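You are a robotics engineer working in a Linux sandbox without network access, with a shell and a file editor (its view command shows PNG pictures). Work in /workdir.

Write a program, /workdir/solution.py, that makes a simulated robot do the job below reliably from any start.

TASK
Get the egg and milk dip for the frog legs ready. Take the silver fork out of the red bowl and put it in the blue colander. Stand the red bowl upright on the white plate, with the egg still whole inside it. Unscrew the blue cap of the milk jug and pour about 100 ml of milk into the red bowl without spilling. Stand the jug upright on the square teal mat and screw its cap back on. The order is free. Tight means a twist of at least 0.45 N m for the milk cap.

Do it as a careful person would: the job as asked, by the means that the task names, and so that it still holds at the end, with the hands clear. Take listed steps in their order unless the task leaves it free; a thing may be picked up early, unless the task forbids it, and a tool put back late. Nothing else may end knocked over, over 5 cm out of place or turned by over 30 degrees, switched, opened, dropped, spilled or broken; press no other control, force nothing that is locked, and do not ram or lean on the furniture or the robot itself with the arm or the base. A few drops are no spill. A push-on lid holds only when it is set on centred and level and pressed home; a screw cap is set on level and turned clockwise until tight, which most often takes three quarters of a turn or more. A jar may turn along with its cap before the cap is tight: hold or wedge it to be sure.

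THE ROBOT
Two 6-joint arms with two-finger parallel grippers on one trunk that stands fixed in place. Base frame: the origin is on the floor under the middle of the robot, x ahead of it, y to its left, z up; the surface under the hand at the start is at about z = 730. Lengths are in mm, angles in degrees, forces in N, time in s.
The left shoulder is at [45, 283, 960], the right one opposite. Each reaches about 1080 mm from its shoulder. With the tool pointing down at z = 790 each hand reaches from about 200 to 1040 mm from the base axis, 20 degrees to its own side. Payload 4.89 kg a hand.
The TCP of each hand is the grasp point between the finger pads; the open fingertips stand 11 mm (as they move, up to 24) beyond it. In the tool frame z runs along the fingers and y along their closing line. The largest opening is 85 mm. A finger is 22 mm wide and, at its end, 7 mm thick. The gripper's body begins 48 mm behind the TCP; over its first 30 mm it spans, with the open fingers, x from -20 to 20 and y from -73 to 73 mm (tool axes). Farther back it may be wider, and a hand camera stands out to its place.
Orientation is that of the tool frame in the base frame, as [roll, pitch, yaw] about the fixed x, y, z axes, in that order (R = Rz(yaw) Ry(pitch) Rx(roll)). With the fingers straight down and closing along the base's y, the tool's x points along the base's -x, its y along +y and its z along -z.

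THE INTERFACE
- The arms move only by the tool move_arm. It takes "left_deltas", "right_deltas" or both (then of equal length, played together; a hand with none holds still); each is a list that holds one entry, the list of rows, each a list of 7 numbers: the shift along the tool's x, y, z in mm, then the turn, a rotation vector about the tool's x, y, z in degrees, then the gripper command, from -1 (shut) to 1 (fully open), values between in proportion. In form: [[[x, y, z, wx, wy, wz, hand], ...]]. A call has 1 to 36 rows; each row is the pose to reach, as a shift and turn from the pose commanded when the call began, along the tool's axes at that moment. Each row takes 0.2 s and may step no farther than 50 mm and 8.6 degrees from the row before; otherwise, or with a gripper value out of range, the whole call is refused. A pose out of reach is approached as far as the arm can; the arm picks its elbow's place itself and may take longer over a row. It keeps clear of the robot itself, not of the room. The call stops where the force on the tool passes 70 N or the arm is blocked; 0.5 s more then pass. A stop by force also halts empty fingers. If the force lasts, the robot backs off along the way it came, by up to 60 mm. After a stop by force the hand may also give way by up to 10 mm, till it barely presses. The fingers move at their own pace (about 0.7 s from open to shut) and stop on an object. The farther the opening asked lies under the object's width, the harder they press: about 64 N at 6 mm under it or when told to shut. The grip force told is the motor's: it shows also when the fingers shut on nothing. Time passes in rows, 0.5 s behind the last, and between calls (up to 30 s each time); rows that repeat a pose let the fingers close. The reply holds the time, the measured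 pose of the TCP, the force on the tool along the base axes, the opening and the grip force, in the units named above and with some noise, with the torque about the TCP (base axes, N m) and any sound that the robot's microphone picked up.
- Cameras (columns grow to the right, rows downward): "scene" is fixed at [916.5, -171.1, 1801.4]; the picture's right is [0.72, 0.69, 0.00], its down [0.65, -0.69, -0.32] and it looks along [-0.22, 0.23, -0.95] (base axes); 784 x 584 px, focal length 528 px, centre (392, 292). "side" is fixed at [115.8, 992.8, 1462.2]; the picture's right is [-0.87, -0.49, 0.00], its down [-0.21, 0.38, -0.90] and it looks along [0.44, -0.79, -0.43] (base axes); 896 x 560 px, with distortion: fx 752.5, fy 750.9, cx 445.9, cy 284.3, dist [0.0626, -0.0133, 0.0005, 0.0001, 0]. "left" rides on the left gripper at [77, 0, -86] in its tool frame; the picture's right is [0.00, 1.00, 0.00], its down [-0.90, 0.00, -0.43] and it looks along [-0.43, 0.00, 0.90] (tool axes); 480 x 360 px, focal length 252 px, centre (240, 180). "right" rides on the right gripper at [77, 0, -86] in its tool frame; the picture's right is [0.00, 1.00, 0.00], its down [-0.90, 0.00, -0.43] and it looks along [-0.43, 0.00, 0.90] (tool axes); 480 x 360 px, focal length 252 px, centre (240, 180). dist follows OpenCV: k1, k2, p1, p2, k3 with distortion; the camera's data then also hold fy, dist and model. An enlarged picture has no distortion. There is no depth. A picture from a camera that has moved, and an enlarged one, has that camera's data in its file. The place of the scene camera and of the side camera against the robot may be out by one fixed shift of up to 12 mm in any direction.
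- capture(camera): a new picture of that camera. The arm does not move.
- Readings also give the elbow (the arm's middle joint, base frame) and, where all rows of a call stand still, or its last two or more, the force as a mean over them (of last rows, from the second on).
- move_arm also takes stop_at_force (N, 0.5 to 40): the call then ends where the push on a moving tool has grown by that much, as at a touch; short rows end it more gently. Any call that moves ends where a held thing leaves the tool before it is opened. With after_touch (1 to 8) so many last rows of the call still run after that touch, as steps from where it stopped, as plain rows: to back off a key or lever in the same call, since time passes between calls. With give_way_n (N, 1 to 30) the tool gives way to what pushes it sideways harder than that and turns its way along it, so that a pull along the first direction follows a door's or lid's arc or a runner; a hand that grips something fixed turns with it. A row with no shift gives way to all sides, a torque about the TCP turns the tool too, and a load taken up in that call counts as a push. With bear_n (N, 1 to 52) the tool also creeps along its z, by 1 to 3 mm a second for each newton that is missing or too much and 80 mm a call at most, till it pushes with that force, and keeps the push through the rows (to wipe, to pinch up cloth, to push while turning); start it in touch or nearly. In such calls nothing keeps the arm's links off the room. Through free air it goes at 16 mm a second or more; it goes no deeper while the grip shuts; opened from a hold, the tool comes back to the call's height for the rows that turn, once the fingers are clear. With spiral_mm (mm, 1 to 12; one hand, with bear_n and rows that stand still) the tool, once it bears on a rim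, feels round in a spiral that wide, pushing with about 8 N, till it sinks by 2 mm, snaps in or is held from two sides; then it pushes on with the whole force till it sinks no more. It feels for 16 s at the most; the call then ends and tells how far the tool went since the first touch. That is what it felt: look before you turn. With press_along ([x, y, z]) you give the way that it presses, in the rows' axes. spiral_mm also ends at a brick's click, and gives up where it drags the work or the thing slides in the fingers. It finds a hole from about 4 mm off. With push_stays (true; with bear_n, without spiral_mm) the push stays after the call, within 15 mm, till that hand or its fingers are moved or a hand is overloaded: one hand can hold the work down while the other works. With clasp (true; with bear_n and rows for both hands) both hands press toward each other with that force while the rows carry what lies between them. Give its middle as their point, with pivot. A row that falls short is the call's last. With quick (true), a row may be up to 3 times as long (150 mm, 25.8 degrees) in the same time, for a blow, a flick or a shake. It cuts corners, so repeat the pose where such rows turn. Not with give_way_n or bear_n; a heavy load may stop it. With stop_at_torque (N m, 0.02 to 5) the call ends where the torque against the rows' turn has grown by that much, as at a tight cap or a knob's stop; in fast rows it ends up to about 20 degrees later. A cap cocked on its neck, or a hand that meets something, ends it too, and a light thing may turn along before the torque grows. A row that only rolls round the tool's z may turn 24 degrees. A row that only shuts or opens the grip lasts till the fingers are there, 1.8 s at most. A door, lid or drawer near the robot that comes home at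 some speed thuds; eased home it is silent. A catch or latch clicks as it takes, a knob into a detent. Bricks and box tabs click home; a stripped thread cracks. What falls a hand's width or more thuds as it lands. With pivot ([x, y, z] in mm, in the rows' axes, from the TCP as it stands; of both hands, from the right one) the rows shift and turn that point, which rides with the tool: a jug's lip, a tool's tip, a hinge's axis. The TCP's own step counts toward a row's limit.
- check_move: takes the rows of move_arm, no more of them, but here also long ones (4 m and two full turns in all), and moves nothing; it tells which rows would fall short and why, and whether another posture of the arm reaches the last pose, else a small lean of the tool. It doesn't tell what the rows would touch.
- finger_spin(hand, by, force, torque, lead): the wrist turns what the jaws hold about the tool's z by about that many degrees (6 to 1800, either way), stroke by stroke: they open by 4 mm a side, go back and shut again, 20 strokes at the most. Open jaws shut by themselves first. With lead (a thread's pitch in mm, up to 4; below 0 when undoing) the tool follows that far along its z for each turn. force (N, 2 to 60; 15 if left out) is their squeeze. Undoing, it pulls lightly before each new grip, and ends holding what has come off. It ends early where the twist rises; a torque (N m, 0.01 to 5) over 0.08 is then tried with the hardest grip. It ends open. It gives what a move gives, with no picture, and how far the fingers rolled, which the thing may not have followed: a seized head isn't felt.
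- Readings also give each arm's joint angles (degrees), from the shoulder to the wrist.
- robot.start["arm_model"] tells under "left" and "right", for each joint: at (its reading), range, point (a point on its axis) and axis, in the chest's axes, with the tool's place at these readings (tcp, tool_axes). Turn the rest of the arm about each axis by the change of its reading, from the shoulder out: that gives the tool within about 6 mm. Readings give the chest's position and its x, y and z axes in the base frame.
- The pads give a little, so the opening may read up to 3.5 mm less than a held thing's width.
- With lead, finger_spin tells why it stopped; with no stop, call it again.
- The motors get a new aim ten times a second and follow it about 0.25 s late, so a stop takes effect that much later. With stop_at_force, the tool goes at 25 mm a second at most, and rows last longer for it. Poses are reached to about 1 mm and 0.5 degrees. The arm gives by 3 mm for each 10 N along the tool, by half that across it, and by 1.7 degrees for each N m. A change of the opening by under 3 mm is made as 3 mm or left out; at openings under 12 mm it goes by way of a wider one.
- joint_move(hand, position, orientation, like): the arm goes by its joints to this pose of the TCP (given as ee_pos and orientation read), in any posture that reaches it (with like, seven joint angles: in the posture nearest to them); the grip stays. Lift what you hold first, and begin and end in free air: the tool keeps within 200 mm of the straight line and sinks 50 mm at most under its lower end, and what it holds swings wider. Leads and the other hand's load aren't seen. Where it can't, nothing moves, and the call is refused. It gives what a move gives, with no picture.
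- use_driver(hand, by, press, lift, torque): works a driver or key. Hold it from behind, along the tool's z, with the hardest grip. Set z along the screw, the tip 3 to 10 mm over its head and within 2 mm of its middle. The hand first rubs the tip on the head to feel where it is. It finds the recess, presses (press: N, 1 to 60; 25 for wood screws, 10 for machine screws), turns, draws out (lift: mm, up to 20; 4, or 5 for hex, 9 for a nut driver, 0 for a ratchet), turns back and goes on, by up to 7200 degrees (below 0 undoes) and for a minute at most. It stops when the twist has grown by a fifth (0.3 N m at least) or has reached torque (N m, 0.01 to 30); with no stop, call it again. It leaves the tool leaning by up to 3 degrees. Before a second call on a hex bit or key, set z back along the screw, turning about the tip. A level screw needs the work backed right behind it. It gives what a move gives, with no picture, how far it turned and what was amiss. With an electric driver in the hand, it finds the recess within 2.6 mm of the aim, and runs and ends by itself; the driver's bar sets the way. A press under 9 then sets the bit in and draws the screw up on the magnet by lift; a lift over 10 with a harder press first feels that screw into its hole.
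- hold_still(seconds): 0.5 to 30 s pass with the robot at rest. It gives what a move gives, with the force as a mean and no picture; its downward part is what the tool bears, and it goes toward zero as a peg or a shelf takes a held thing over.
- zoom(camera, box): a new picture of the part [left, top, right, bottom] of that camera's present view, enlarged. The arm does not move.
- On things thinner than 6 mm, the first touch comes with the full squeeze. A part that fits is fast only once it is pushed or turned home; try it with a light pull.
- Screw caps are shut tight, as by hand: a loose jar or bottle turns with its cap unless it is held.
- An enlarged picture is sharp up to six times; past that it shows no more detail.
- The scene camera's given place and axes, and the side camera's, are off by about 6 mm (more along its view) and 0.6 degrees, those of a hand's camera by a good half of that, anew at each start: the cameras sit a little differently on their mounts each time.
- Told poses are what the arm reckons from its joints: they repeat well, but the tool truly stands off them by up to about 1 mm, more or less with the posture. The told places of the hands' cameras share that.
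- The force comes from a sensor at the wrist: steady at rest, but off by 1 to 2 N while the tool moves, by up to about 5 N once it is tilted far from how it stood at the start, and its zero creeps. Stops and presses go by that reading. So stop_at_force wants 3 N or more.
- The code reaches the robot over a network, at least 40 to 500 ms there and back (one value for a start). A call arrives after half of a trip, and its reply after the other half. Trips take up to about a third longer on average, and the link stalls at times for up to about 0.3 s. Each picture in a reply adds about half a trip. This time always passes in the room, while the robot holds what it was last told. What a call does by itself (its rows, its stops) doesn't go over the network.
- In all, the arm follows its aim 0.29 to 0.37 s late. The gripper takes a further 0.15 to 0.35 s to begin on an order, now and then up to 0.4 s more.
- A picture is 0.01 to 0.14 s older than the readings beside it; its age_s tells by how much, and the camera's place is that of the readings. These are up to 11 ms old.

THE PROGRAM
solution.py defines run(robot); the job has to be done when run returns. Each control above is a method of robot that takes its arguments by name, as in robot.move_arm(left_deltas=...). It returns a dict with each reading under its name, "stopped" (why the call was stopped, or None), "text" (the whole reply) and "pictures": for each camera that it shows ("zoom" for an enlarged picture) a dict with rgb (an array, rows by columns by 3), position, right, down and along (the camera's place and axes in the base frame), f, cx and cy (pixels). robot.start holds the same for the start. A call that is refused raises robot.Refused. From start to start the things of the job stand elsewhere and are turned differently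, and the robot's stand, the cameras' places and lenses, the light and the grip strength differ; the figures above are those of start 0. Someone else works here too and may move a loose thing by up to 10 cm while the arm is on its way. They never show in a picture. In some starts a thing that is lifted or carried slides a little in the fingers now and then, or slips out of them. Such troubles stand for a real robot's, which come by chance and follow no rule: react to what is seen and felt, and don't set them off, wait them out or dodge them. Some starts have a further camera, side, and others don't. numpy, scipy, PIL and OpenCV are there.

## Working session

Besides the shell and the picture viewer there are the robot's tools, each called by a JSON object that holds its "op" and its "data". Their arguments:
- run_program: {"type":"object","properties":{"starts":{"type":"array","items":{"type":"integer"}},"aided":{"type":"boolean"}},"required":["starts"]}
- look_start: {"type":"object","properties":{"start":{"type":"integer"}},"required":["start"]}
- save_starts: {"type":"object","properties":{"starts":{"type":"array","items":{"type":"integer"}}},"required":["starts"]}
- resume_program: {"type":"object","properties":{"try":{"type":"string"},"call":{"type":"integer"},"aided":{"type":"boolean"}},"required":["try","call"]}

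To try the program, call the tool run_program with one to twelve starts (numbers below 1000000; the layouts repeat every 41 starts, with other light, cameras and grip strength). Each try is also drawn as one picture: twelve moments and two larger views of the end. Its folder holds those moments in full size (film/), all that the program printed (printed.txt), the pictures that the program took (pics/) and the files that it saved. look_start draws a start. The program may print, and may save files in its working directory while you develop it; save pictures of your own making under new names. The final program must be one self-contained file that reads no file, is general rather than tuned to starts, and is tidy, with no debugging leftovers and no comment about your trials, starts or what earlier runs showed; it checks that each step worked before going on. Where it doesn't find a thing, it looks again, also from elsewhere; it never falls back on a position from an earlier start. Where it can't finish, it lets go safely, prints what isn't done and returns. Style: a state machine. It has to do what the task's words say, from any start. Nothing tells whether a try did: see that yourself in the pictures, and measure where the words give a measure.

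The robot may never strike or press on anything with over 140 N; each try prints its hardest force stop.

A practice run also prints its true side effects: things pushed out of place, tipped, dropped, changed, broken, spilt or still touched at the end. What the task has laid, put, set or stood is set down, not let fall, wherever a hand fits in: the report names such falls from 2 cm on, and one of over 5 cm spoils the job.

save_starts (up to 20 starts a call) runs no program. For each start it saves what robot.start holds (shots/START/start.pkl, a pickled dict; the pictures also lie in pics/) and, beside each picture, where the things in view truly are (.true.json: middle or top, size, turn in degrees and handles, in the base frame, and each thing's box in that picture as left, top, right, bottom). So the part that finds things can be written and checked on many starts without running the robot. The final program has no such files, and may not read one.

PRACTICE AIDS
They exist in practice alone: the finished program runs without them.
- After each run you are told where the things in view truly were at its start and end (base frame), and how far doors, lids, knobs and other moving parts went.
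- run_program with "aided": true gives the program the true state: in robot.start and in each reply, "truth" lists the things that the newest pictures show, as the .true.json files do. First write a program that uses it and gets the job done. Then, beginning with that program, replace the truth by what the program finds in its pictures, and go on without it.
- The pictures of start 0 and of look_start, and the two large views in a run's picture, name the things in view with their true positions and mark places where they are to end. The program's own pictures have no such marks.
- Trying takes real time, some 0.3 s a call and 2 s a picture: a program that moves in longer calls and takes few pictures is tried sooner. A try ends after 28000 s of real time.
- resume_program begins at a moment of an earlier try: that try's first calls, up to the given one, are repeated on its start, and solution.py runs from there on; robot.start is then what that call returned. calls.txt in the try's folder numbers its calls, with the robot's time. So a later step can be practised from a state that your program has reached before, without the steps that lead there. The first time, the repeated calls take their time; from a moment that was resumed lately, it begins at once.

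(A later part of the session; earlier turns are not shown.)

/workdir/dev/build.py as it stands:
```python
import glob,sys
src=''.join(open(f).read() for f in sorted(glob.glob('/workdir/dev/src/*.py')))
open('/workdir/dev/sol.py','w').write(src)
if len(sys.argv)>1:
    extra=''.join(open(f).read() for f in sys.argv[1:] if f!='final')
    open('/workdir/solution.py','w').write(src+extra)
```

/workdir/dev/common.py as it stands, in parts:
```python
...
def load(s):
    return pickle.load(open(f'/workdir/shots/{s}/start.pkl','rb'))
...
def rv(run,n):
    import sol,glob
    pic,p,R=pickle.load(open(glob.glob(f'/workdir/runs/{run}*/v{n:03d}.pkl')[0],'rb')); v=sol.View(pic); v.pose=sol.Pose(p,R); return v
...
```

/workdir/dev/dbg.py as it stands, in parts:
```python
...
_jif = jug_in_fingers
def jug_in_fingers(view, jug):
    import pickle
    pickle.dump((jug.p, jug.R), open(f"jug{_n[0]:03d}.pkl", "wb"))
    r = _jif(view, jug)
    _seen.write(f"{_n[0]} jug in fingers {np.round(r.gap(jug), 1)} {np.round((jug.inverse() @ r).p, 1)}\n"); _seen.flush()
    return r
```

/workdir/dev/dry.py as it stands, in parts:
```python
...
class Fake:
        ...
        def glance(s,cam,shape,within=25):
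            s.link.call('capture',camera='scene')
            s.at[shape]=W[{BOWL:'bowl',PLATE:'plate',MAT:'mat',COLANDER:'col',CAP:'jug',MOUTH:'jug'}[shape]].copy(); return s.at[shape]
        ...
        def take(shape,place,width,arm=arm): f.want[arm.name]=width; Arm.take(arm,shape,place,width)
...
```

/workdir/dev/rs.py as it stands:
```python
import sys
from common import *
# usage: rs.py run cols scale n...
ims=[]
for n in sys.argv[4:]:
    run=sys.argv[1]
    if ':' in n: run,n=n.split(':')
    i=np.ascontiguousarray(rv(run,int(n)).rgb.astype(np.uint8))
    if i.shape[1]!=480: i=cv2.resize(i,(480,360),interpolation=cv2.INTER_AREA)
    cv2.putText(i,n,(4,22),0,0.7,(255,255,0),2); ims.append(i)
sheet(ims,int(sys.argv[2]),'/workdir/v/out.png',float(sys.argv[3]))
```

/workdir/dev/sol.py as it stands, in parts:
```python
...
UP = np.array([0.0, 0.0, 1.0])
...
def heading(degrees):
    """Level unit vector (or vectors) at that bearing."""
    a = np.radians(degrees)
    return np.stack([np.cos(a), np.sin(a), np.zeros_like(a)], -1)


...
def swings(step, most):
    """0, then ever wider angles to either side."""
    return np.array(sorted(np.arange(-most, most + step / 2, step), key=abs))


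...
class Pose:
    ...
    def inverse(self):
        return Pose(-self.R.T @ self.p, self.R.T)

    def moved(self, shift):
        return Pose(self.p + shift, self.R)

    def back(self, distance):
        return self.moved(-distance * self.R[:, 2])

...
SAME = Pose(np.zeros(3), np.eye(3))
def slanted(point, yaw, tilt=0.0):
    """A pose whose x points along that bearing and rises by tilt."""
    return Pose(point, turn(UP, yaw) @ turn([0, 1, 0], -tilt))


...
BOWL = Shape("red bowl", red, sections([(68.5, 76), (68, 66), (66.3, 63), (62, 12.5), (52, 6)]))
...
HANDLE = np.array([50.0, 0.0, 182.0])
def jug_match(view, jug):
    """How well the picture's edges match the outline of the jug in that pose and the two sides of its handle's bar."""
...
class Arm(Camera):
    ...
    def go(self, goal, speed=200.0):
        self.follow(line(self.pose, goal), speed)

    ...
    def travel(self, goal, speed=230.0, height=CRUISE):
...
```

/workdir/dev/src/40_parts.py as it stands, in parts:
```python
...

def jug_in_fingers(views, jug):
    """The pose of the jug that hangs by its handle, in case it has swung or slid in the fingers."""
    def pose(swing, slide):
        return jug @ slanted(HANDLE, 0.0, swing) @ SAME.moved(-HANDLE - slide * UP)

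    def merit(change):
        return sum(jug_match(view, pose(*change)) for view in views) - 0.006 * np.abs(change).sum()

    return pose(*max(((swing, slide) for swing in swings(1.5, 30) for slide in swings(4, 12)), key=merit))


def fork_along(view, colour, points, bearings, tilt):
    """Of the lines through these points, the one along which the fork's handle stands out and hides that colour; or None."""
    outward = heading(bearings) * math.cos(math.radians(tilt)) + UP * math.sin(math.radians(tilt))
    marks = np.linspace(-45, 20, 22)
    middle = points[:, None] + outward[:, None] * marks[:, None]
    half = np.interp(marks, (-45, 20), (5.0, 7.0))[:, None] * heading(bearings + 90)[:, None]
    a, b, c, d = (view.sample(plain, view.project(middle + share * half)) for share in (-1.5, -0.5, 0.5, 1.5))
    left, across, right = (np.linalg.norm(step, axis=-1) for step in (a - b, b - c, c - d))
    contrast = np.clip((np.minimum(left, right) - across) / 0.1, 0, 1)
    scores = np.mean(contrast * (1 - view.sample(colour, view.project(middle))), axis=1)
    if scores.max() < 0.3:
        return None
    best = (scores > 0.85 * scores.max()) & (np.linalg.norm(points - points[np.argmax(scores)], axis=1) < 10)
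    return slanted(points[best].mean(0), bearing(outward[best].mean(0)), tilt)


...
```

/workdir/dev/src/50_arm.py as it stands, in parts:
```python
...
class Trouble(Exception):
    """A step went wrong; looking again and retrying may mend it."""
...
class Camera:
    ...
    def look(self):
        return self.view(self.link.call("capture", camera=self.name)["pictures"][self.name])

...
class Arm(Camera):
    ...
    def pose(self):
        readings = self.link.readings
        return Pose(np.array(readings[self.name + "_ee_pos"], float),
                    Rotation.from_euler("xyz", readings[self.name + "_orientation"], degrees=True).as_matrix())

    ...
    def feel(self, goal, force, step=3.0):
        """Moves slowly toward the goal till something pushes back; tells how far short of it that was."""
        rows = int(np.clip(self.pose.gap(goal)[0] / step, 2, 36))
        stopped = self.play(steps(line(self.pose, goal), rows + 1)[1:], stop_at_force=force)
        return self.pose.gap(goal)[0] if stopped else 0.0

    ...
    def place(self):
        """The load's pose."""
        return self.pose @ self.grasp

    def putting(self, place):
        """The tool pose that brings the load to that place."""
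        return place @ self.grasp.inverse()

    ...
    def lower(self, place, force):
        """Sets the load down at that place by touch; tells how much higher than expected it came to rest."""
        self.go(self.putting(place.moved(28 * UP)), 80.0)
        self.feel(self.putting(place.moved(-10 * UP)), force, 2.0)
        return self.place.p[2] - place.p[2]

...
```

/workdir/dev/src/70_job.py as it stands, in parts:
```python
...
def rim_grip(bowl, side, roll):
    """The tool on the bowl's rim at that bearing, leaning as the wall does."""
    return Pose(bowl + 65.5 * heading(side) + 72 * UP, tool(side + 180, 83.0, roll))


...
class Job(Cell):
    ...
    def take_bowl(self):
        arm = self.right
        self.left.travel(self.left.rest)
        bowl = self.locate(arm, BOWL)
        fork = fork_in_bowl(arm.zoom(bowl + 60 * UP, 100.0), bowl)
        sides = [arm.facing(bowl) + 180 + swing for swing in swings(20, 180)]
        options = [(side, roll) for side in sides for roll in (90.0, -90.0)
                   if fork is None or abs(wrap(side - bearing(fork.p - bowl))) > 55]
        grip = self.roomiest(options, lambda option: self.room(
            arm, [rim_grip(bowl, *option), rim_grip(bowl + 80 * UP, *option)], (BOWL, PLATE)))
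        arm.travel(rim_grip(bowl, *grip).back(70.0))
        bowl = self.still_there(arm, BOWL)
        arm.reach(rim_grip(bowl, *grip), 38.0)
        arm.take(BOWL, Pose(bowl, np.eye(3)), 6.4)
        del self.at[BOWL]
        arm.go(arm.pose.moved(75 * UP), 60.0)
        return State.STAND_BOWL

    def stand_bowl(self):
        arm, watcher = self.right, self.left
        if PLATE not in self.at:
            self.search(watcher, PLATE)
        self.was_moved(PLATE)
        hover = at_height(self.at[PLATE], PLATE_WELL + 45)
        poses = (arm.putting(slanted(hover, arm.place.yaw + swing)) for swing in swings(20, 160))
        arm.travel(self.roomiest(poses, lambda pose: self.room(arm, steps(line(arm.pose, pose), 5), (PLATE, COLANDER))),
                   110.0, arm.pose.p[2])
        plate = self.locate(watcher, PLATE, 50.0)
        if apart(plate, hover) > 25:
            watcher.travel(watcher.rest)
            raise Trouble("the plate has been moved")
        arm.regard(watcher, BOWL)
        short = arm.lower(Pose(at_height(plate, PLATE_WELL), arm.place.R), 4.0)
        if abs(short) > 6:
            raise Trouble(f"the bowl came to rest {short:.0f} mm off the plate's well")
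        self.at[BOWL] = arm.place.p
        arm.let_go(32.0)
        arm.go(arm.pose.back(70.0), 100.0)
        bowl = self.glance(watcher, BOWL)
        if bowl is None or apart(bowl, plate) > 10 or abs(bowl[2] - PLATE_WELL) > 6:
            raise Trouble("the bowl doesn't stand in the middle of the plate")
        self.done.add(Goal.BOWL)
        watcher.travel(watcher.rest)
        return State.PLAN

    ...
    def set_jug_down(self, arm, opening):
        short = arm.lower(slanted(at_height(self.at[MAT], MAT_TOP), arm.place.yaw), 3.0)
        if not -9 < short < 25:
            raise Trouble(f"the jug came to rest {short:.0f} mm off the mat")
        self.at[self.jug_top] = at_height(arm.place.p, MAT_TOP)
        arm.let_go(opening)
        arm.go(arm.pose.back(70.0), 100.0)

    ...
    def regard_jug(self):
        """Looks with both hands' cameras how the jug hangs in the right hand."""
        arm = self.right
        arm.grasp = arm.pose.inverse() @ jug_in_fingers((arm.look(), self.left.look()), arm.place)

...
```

```bash
cd /workdir/dev; cat > t35.py <<'E'
import sys,glob,pickle
from common import *
from sol import *
for run in [os.path.basename(p) for p in sorted(glob.glob('/workdir/runs/023_*'))]:
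    jug0=None
    for f in sorted(glob.glob(f'/workdir/runs/{run}/jug*.pkl'))[:2]:
        n=int(f[-7:-4]); p,R=pickle.load(open(f,'rb')); jug=Pose(p,R)
        vs=[rv(run,n-1),rv(run,n)]
        sw=np.arange(-30,30.1,1.5)
        S=np.array([[jug_match(v,jug @ slanted(HANDLE, 0.0, s) @ SAME.moved(-HANDLE)) for s in sw] for v in vs])
        T=S.sum(0)-0.006*abs(sw); b=sw[T.argmax()]
        print(run,n,'best',b,'R',sw[S[0].argmax()],'L',sw[S[1].argmax()],'margin %.2f'%(T.max()-T[abs(sw-b)>6].max()))
E
python3 t35.py
```

```text
023_start17 149 best 0.0 R 0.0 L 1.5 margin 0.24
023_start17 214 best 3.0 R 4.5 L 3.0 margin 0.30
023_start18 150 best -3.0 R -1.5 L -3.0 margin 0.30
023_start18 221 best -3.0 R -4.5 L -3.0 margin 0.38
023_start19 149 best 0.0 R 24.0 L 0.0 margin 0.22
023_start19 210 best 0.0 R 21.0 L 0.0 margin 0.20
023_start20 149 best 1.5 R 27.0 L 1.5 margin 0.17
023_start20 212 best 0.0 R 28.5 L 0.0 margin 0.23
023_start21 149 best 1.5 R 10.5 L 1.5 margin 0.09
023_start21 211 best -1.5 R -1.5 L -3.0 margin 0.16
023_start22 151 best 0.0 R -4.5 L 0.0 margin 0.26
023_start22 208 best 0.0 R -3.0 L 0.0 margin 0.20
023_start23 149 best 1.5 R 1.5 L 0.0 margin 0.21
023_start23 222 best 0.0 R 0.0 L 0.0 margin 0.19
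023_start24 166 best 1.5 R 10.5 L 1.5 margin 0.19
023_start24 242 best -7.5 R -9.0 L -7.5 margin 0.04
023_start25 150 best 1.5 R 6.0 L 1.5 margin 0.28
023_start25 209 best 0.0 R 1.5 L 0.0 margin 0.30
023_start26 149 best 0.0 R 15.0 L 0.0 margin 0.25
023_start26 214 best 1.5 R 0.0 L 1.5 margin 0.27
023_start27 149 best -3.0 R 9.0 L -1.5 margin 0.17
023_start27 211 best 0.0 R 19.5 L 0.0 margin 0.17
023_start28 163 best 1.5 R 1.5 L 0.0 margin 0.22
023_start28 232 best -6.0 R -7.5 L -6.0 margin 0.32
```

```bash
cd /workdir/dev; sed -i 's/T=S.sum(0)-0.006\*abs(sw)/T=S[1]-0.002*abs(sw)/' t35.py; python3 t35.py | awk '{print $1,$2,$4,$10}' | paste - - ; python3 - <<'E'
def sub(f,a,b):
    s=open(f).read(); assert s.count(a)==1,(f,a,s.count(a)); open(f,'w').write(s.replace(a,b))
s=open('src/40_parts.py').read()
i=s.index('def jug_in_fingers'); j=s.index('def fork_along')
open('src/40_parts.py','w').write(s[:i]+'''def jug_in_fingers(view, jug):
    """The pose of the jug that hangs by its handle, seen from the side, in case it has swung in the fingers."""
    poses = {swing: jug @ slanted(HANDLE, 0.0, swing) @ SAME.moved(-HANDLE) for swing in swings(1.5, 30)}
    return poses[max(poses, key=lambda swing: jug_match(view, poses[swing]) - 0.002 * abs(swing))]


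'''+s[j:])
sub('src/70_job.py','''        """Looks with both hands' cameras how the jug hangs in the right hand."""
        arm = self.right
        arm.grasp = arm.pose.inverse() @ jug_in_fingers((arm.look(), self.left.look()), arm.place)''','''        """Looks with the left hand's camera how the jug hangs in the right hand."""
        arm = self.right
        arm.grasp = arm.pose.inverse() @ jug_in_fingers(self.left.look(), arm.place)''')
sub('src/50_arm.py','''        self.feel(self.putting(place.moved(-10 * UP)), force, 2.0)
''','''        if not self.feel(self.putting(place.moved(-22 * UP)), force, 2.0):
            raise Trouble(f"nothing is to be felt under the {self.load.name}")
''')
sub('src/70_job.py','''        if abs(short) > 6:
            raise Trouble(f"the bowl came to rest {short:.0f} mm off the plate's well")''','''        if short > 9:
            raise Trouble(f"the bowl came to rest {short:.0f} mm above the plate's well")''')
sub('src/70_job.py','''        if not -9 < short < 25:
            raise Trouble(f"the jug came to rest {short:.0f} mm off the mat")''','''        if short > 25:
            raise Trouble(f"the jug came to rest {short:.0f} mm above the mat")''')
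E
grep -h "feel<lower<stand_bowl" ../runs/02[13]_*/log.txt | sed 's/.*right p//' | cut -c1-100 | awk '{print $3,$6,$7,$8,$14,$15,$16}' | paste - - -
```

```text
023_start17 149 1.5 0.11	023_start17 214 3.0 0.20
023_start18 150 -3.0 0.20	023_start18 221 -3.0 0.30
023_start19 149 0.0 0.16	023_start19 210 0.0 0.15
023_start20 149 0.0 0.12	023_start20 212 0.0 0.16
023_start21 149 1.5 0.16	023_start21 211 -1.5 0.11
023_start22 151 0.0 0.23	023_start22 208 0.0 0.18
023_start23 149 0.0 0.15	023_start23 222 0.0 0.08
023_start24 166 1.5 0.18	023_start24 242 -4.5 0.04
023_start25 150 1.5 0.16	023_start25 209 0.0 0.26
023_start26 149 0.0 0.21	023_start26 214 1.5 0.23
023_start27 149 -1.5 0.19	023_start27 211 0.0 0.14
023_start28 163 0.0 0.15	023_start28 232 -6.0 0.25
809] F[-0.2, 0.0, -3.9] in row 17	809] F[0.6, -0.2, -3.7] in row 17	806] F[-0.8, -0.2, -2.4] in row 17
809] F[0.3, -0.3, -3.6] in row 16	809] F[0.7, -0.1, -4.2] in row 17	808] F[-0.1, 0.4, -2.9] in row 16
816] F[0.0, 1.0, -3.5] in row 18	806] F[-0.2, 0.5, -3.0] in row 17	807] F[0.6, -0.5, -2.6] in row 16
809] F[0.6, 0.4, -3.6] in row 18	808] F[-0.2, -0.4, -1.7] in row 17	807] F[0.6, -0.9, -2.9] in row 17
806] F[0.6, -0.1, -1.1] in row 16	811] F[-0.7, -1.0, -5.4] in row 17	808] F[-0.3, 0.5, -3.1] in row 17
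808] F[0.7, 0.9, -4.2] in row 16	809] F[0.5, -0.3, -3.8] in row 18	806] F[0.5, 0.5, -2.2] in row 16
810] F[0.6, -0.1, -3.6] in row 16	808] F[0.6, -0.4, -2.4] in row 17	830] F[0.5, -0.5, -4.0] in row 16
823] F[-0.3, 0.5, -3.2] in row 17	809] F[-1.1, -0.3, -2.1] in row 17	809] F[-0.1, 0.8, -1.6] in row 16
```

```bash
cd /workdir/dev; ./lg 023_start25 52 72 200; ./lg 023_start26 54 68 200; grep -h "regard<stand_bowl" ../runs/023_start25/log.txt ../runs/023_start26/log.txt ../runs/021_start15/log.txt ../runs/023_start27/log.txt
```

```text
52 t104.9 <follow<travel<take_bowl R[783, -227, 964] w85.1 g0.1 F[0.5, -0.1, 0.2] M[0.01, 0.06, 0.02]
53 t104.9 zoom right <glance<_glance2<still_there<take_bowl
54 t107.0 <reach<take_bowl R[785, -225, 948] w38.0 g0.0 F[0.4, 0.0, 0.9] M[-0.01, 0.07, 0.01]
55 t110.4 <feel<reach<take_bowl R[792, -225, 894] w38.0 g0.1 F[0.0, -0.5, 0.8] M[0.05, 0.02, 0.02]
56 t112.6 <grip<take<take_bowl R[792, -225, 895] w5.7 g59.4 F[1.1, -0.2, 2.2] M[0.11, -0.34, 0.06]
57 t115.6 <take_bowl R[792, -225, 969] w4.9 g58.3 F[0.3, 0.3, -4.3] M[-0.07, 0.31, -0.01]
58 t115.6 zoom scene zoom<glance<_glance2<was_moved<stand_bowl<run
59 t122.1 <follow<travel<stand_bowl R[322, -48, 969] w4.9 g58.4 F[1.1, -0.3, -3.7] M[0.01, 0.43, 0.0]
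60 t125.0 <follow<travel<stand_bowl R[322, -48, 854] w4.9 g57.5 F[0.2, -0.2, -3.3] M[-0.01, 0.32, 0.02]
61 t130.0 <follow<travel<locate<stand_bowl L[388, 51, 1090] w85.1 g0.0 F[-1.2, 1.8, 1.3] M[-0.19, -0.09, 0.13]
62 t132.2 <follow<travel<locate<stand_bowl L[388, 51, 967] w85.1 g0.1 F[-1.0, 1.6, 1.6] M[-0.14, -0.07, 0.12]
63 t132.2 zoom left <glance<_glance2<locate<stand_bowl
64 t132.2 zoom left <regard<stand_bowl
65 t134.6 <lower<stand_bowl R[325, -49, 856] w4.9 g58.5 F[0.2, -0.3, -4.3] M[0.0, 0.3, -0.01]
66 t138.3 <feel<lower<stand_bowl R[325, -49, 830] w4.6 g57.7 F[0.5, -0.5, -4.0] M[0.03, 0.34, 0.0] STOP row 16 (right hand) touch
67 t140.3 <grip<let_go<stand_bowl R[325, -49, 830] w31.9 g0.1 F[0.0, -0.3, 0.4] M[0.02, 0.0, 0.0]
68 t142.8 <stand_bowl R[316, -50, 899] w31.9 g0.1 F[0.2, 0.2, 0.4] M[-0.04, 0.02, 0.0]
69 t142.8 zoom left <glance<_glance2<stand_bowl<run
70 t145.3 <follow<travel<stand_bowl L[388, 51, 1090] w85.1 g0.1 F[-1.2, 1.5, 1.0] M[-0.15, -0.1, 0.12]
71 t150.3 <follow<travel<stand_bowl L[361, 520, 1170] w85.1 g0.1 F[-0.6, -1.1, -0.1] M[0.14, -0.08, 0.01]
72 t152.9 <follow<travel<locate<take_fork R[316, -51, 1090] w84.7 g0.1 F[0.4, 0.1, -0.1] M[-0.04, 0.04, -0.02]
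54 t106.4 <reach<take_bowl R[785, -362, 948] w37.9 g0.0 F[-0.8, 0.7, 0.3] M[-0.09, -0.13, 0.04]
55 t109.8 <feel<reach<take_bowl R[792, -363, 894] w37.9 g0.0 F[-0.3, 0.4, 0.9] M[-0.04, -0.03, 0.03]
56 t111.8 <grip<take<take_bowl R[792, -362, 895] w6.9 g49.6 F[0.5, 1.2, 1.9] M[-0.08, -0.53, 0.15]
57 t114.9 <take_bowl R[793, -362, 968] w4.8 g48.1 F[-0.2, 0.6, -4.8] M[-0.05, 0.25, -0.01]
58 t114.9 zoom scene zoom<glance<_glance2<was_moved<stand_bowl<run
59 t120.8 <follow<travel<stand_bowl R[398, -219, 967] w4.8 g46.8 F[-0.3, 0.3, -4.3] M[0.01, 0.23, 0.02]
60 t123.6 <follow<travel<stand_bowl R[398, -219, 854] w4.8 g47.2 F[-0.2, 0.1, -3.7] M[0.03, 0.26, 0.04]
61 t129.5 <follow<travel<locate<stand_bowl L[514, -146, 1088] w85.3 g0.1 F[0.1, -0.8, -0.7] M[0.03, 0.02, -0.01]
62 t131.7 <follow<travel<locate<stand_bowl L[513, -146, 967] w85.3 g0.0 F[0.6, -1.3, -0.2] M[0.12, 0.06, -0.06]
63 t131.7 zoom left <glance<_glance2<locate<stand_bowl
64 t131.7 zoom left <regard<stand_bowl
65 t133.9 <lower<stand_bowl R[402, -215, 852] w4.8 g47.2 F[-0.3, -0.1, -3.9] M[0.06, 0.23, 0.03]
66 t137.9 <feel<lower<stand_bowl R[403, -215, 823] w4.8 g47.6 F[-0.3, 0.5, -3.2] M[-0.01, 0.21, 0.01] STOP row 17 (right hand) touch
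67 t139.9 <grip<let_go<stand_bowl R[403, -215, 823] w32.1 g0.0 F[-0.5, 0.4, 0.8] M[-0.04, -0.06, 0.01]
68 t142.3 <stand_bowl R[394, -214, 892] w32.1 g0.0 F[-0.6, 0.6, 0.3] M[-0.06, -0.08, -0.01]
64 t132.2 zoom left zoom<zoom<regard<stand_bowl<run<run
64 t131.7 zoom left zoom<zoom<regard<stand_bowl<run<run
64 t128.3 zoom left zoom<zoom<regard<stand_bowl<run<run
64 t132.0 zoom left zoom<zoom<regard<stand_bowl<run<run
```

```bash
cd /workdir/dev; python3 rs.py 023_start25 4 0.8 64 023_start26:64 021_start15:64 023_start27:64 69 023_start26:69 021_start15:69 023_start27:69
```

```text
(no output)
```

View /workdir/v/out.png

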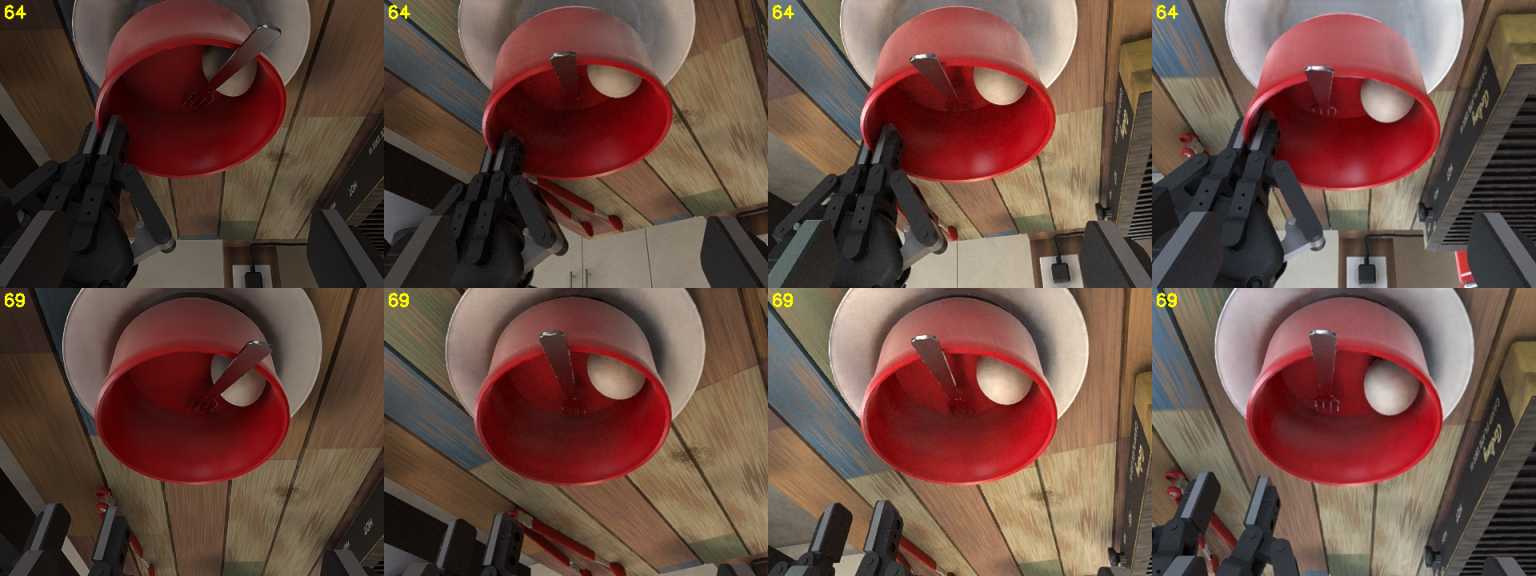

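```bash
cd /workdir/dev; for d in ../runs/02[013]_*; do [ -f $d/log.txt ] || continue; echo -n "$(basename $d) "; grep -E "take<take_bowl|go<take_bowl|feel<lower<stand_bowl" $d/log.txt | sed 's/.*right p\[[-0-9]*, [-0-9]*, //; s/ F\[.*M\[/ M[/; s/ STOP.*//' | tr '\n' '|'; echo; done | cut -c1-170
```

```text
020_start1 894] w5.1 g67.1 M[0.01, -0.27, -0.01]|968] w4.8 g66.6 M[-0.03, 0.28, -0.01]|807] w5.1 g66.9 M[-0.05, 0.04, 0.02]|
020_start2 894] w5.6 g58.8 M[0.14, -0.31, -0.1]|968] w5.6 g59.0 M[0.12, 0.33, 0.01]|807] w5.6 g59.0 M[-0.01, 0.17, 0.01]|
020_start3 894] w6.4 g61.5 M[0.12, -0.27, 0.18]|969] w6.4 g62.1 M[-0.01, 0.29, -0.03]|808] w6.4 g62.0 M[-0.01, 0.17, -0.02]|
020_start4 895] w5.2 g58.0 M[0.0, -0.22, 0.04]|970] w4.8 g57.6 M[0.08, 0.29, 0.01]|808] w4.8 g57.6 M[0.05, 0.19, 0.02]|
020_start5 894] w5.1 g56.6 M[0.11, -0.29, -0.05]|969] w4.7 g56.8 M[0.08, 0.27, -0.01]|808] w4.7 g57.3 M[0.15, 0.12, 0.04]|
020_start6 894] w5.1 g57.7 M[0.05, -0.19, -0.09]|968] w4.7 g57.9 M[0.01, 0.25, 0.0]|807] w4.7 g58.1 M[-0.01, 0.25, 0.01]|
021_start10 895] w7.1 g58.7 M[0.09, -0.52, -0.16]|969] w7.1 g58.6 M[-0.12, 0.22, -0.03]|809] w6.0 g57.8 M[0.02, 0.14, 0.0]|
021_start11 895] w5.2 g54.0 M[0.07, -0.37, -0.11]|969] w4.8 g53.9 M[0.06, 0.29, -0.01]|809] w4.8 g54.2 M[0.02, 0.3, 0.0]|
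021_start12 893] w5.2 g53.7 M[0.02, -0.31, 0.01]|967] w4.8 g53.8 M[0.03, 0.19, 0.01]|806] w5.2 g53.1 M[-0.01, 0.06, 0.0]|
021_start123 896] w6.1 g57.0 M[0.02, -0.4, -0.06]|970] w6.1 g56.7 M[0.0, 0.26, -0.02]|809] w6.1 g56.6 M[0.02, 0.12, 0.03]|
021_start13 895] w5.3 g48.0 M[0.17, -0.37, 0.02]|969] w5.0 g48.9 M[0.03, 0.28, 0.02]|809] w5.0 g49.0 M[-0.03, 0.24, 0.04]|
021_start14 895] w6.5 g63.6 M[0.06, -0.36, 0.13]|969] w6.5 g63.1 M[0.05, 0.27, -0.01]|808] w6.5 g63.1 M[-0.05, 0.28, -0.01]|
021_start15 895] w5.3 g59.2 M[-0.05, -0.42, -0.12]|969] w4.8 g58.3 M[-0.08, 0.29, -0.02]|816] w4.8 g59.2 M[-0.11, 0.18, 0.0]|
021_start16 893] w5.2 g59.7 M[-0.05, -0.42, -0.13]|968] w5.2 g59.6 M[-0.05, 0.18, -0.03]|806] w5.2 g59.7 M[-0.08, 0.03, 0.01]|
021_start2 894] w6.1 g59.2 M[0.19, -0.22, -0.1]|968] w6.1 g59.1 M[0.09, 0.4, -0.01]|807] w6.1 g58.9 M[0.07, 0.16, -0.01]|
021_start7 895] w5.2 g52.5 M[0.04, -0.33, -0.13]|970] w4.8 g52.2 M[0.02, 0.31, 0.0]|809] w4.8 g52.5 M[-0.13, 0.28, -0.01]|
021_start8 894] w6.8 g64.2 M[-0.12, -0.55, 0.15]|969] w6.4 g63.2 M[0.0, 0.26, -0.05]|808] w6.0 g62.7 M[-0.01, -0.06, 0.01]|
021_start82 894] w5.6 g59.6 M[0.1, -0.26, -0.03]|968] w5.6 g59.1 M[0.05, 0.32, 0.01]|807] w5.6 g59.5 M[0.15, 0.08, 0.03]|
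023_start17 893] w5.2 g51.3 M[-0.02, -0.18, -0.16]|968] w4.9 g51.9 M[-0.02, 0.34, -0.03]|806] w4.9 g51.9 M[0.1, 0.23, 0.02]|
023_start18 895] w5.5 g59.6 M[-0.14, -0.47, -0.14]|970] w5.5 g58.8 M[0.0, 0.24, -0.04]|811] w4.9 g58.3 M[0.11, 0.07, 0.01]|
023_start19 895] w5.1 g54.3 M[-0.03, -0.57, -0.09]|969] w4.7 g54.6 M[-0.07, 0.2, -0.01]|808] w4.7 g54.6 M[-0.05, 0.1, 0.01]|
023_start20 895] w5.5 g50.6 M[-0.07, -0.25, -0.04]|969] w5.5 g50.7 M[-0.16, 0.34, -0.02]|808] w5.5 g50.1 M[-0.36, 0.16, 0.0]|
023_start21 895] w5.1 g66.6 M[0.08, -0.32, 0.05]|969] w5.1 g67.1 M[0.04, 0.28, -0.01]|809] w5.1 g66.4 M[0.06, 0.21, 0.0]|
023_start22 893] w5.7 g67.8 M[0.07, -0.18, -0.05]|968] w5.7 g67.5 M[-0.01, 0.35, 0.0]|806] w5.7 g67.2 M[-0.02, 0.29, 0.03]|
023_start23 896] w6.7 g54.7 M[-0.25, -0.27, 0.08]|970] w6.7 g54.5 M[0.0, 0.22, -0.03]|810] w5.5 g53.4 M[0.02, 0.26, 0.01]|
023_start24 895] w5.2 g64.2 M[0.1, -0.33, -0.1]|969] w4.8 g64.8 M[0.0, 0.29, -0.01]|808] w4.8 g65.0 M[-0.08, 0.29, -0.01]|
023_start25 895] w5.7 g59.4 M[0.11, -0.34, 0.06]|969] w4.9 g58.3 M[-0.07, 0.31, -0.01]|830] w4.6 g57.7 M[0.03, 0.34, 0.0]|
023_start26 895] w6.9 g49.6 M[-0.08, -0.53, 0.15]|968] w4.8 g48.1 M[-0.05, 0.25, -0.01]|823] w4.8 g47.6 M[-0.01, 0.21, 0.01]|
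023_start27 895] w5.1 g48.9 M[0.05, -0.41, -0.08]|969] w4.8 g49.0 M[0.06, 0.24, 0.01]|809] w4.8 g48.8 M[0.05, 0.04, 0.03]|
023_start28 895] w5.2 g62.9 M[-0.02, -0.34, -0.09]|970] w4.9 g62.9 M[-0.02, 0.24, -0.01]|809] w4.9 g62.6 M[-0.16, 0.22, -0.02]|
```

```bash
cd /workdir/dev; python3 - <<'E'
def sub(f,a,b):
    s=open(f).read(); assert s.count(a)==1,(f,a,s.count(a)); open(f,'w').write(s.replace(a,b))
J='src/70_job.py'
sub(J,"bowl + 65.5 * heading(side) + 72 * UP","bowl + 64.5 * heading(side) + 64 * UP")
sub(J,"arm.take(BOWL, Pose(bowl, np.eye(3)), 6.4)","arm.take(BOWL, Pose(bowl, np.eye(3)), 6.0)")
sub(J,"arm.go(arm.pose.moved(75 * UP), 60.0)","arm.go(arm.pose.moved(88 * UP), 60.0)")
sub(J,"PLATE_WELL + 45)","PLATE_WELL + 55)")
sub(J,'''        arm.go(arm.pose.back(70.0), 100.0)
        bowl = self.glance(watcher, BOWL)''','''        arm.go(arm.pose.back(75.0), 100.0)
        bowl = self.glance(watcher, BOWL)''')
sub(J,"arm.travel(rim_grip(bowl, *grip).back(70.0))","arm.travel(rim_grip(bowl, *grip).back(78.0))")
E
python3 build.py dbg.py; python3 dry.py 0 9 29 37
```

```text
      STAND_BOWL: nothing is to be felt under the red bowl
      STAND_BOWL: nothing is to be felt under the red bowl
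      STAND_BOWL: nothing is to be felt under the red bowl
      STAND_BOWL: nothing is to be felt under the red bowl
      STAND_BOWL: nothing is to be felt under the red bowl
      Not done: the bowl on the plate, the fork in the colander, the jug on the mat, the milk in the bowl, the cap tight again
0 125 305 {'arms': (5, 'GIVE_UP', 'right'), 'stove': (-1, 'GIVE_UP', 'right')} 3
      STAND_BOWL: nothing is to be felt under the red bowl
      STAND_BOWL: nothing is to be felt under the red bowl
      STAND_BOWL: nothing is to be felt under the red bowl
      STAND_BOWL: nothing is to be felt under the red bowl
      STAND_BOWL: nothing is to be felt under the red bowl
      Not done: the bowl on the plate, the fork in the colander, the jug on the mat, the milk in the bowl, the cap tight again
9 125 311 {'arms': (6, 'GIVE_UP', 'right'), 'stove': (-1, 'GIVE_UP', 'right')} 3
      STAND_BOWL: nothing is to be felt under the red bowl
      STAND_BOWL: nothing is to be felt under the red bowl
      STAND_BOWL: nothing is to be felt under the red bowl
      STAND_BOWL: nothing is to be felt under the red bowl
      STAND_BOWL: nothing is to be felt under the red bowl
      Not done: the bowl on the plate, the fork in the colander, the jug on the mat, the milk in the bowl, the cap tight again
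29 125 310 {'arms': (5, 'GIVE_UP', 'right'), 'stove': (-1, 'GIVE_UP', 'right')} 4
      STAND_BOWL: nothing is to be felt under the red bowl
      STAND_BOWL: nothing is to be felt under the red bowl
      STAND_BOWL: nothing is to be felt under the red bowl
      STAND_BOWL: nothing is to be felt under the red bowl
      STAND_BOWL: nothing is to be felt under the red bowl
      Not done: the bowl on the plate, the fork in the colander, the jug on the mat, the milk in the bowl, the cap tight again
37 125 308 {'arms': (6, 'GIVE_UP', 'right'), 'stove': (-1, 'GIVE_UP', 'right')} 4
```

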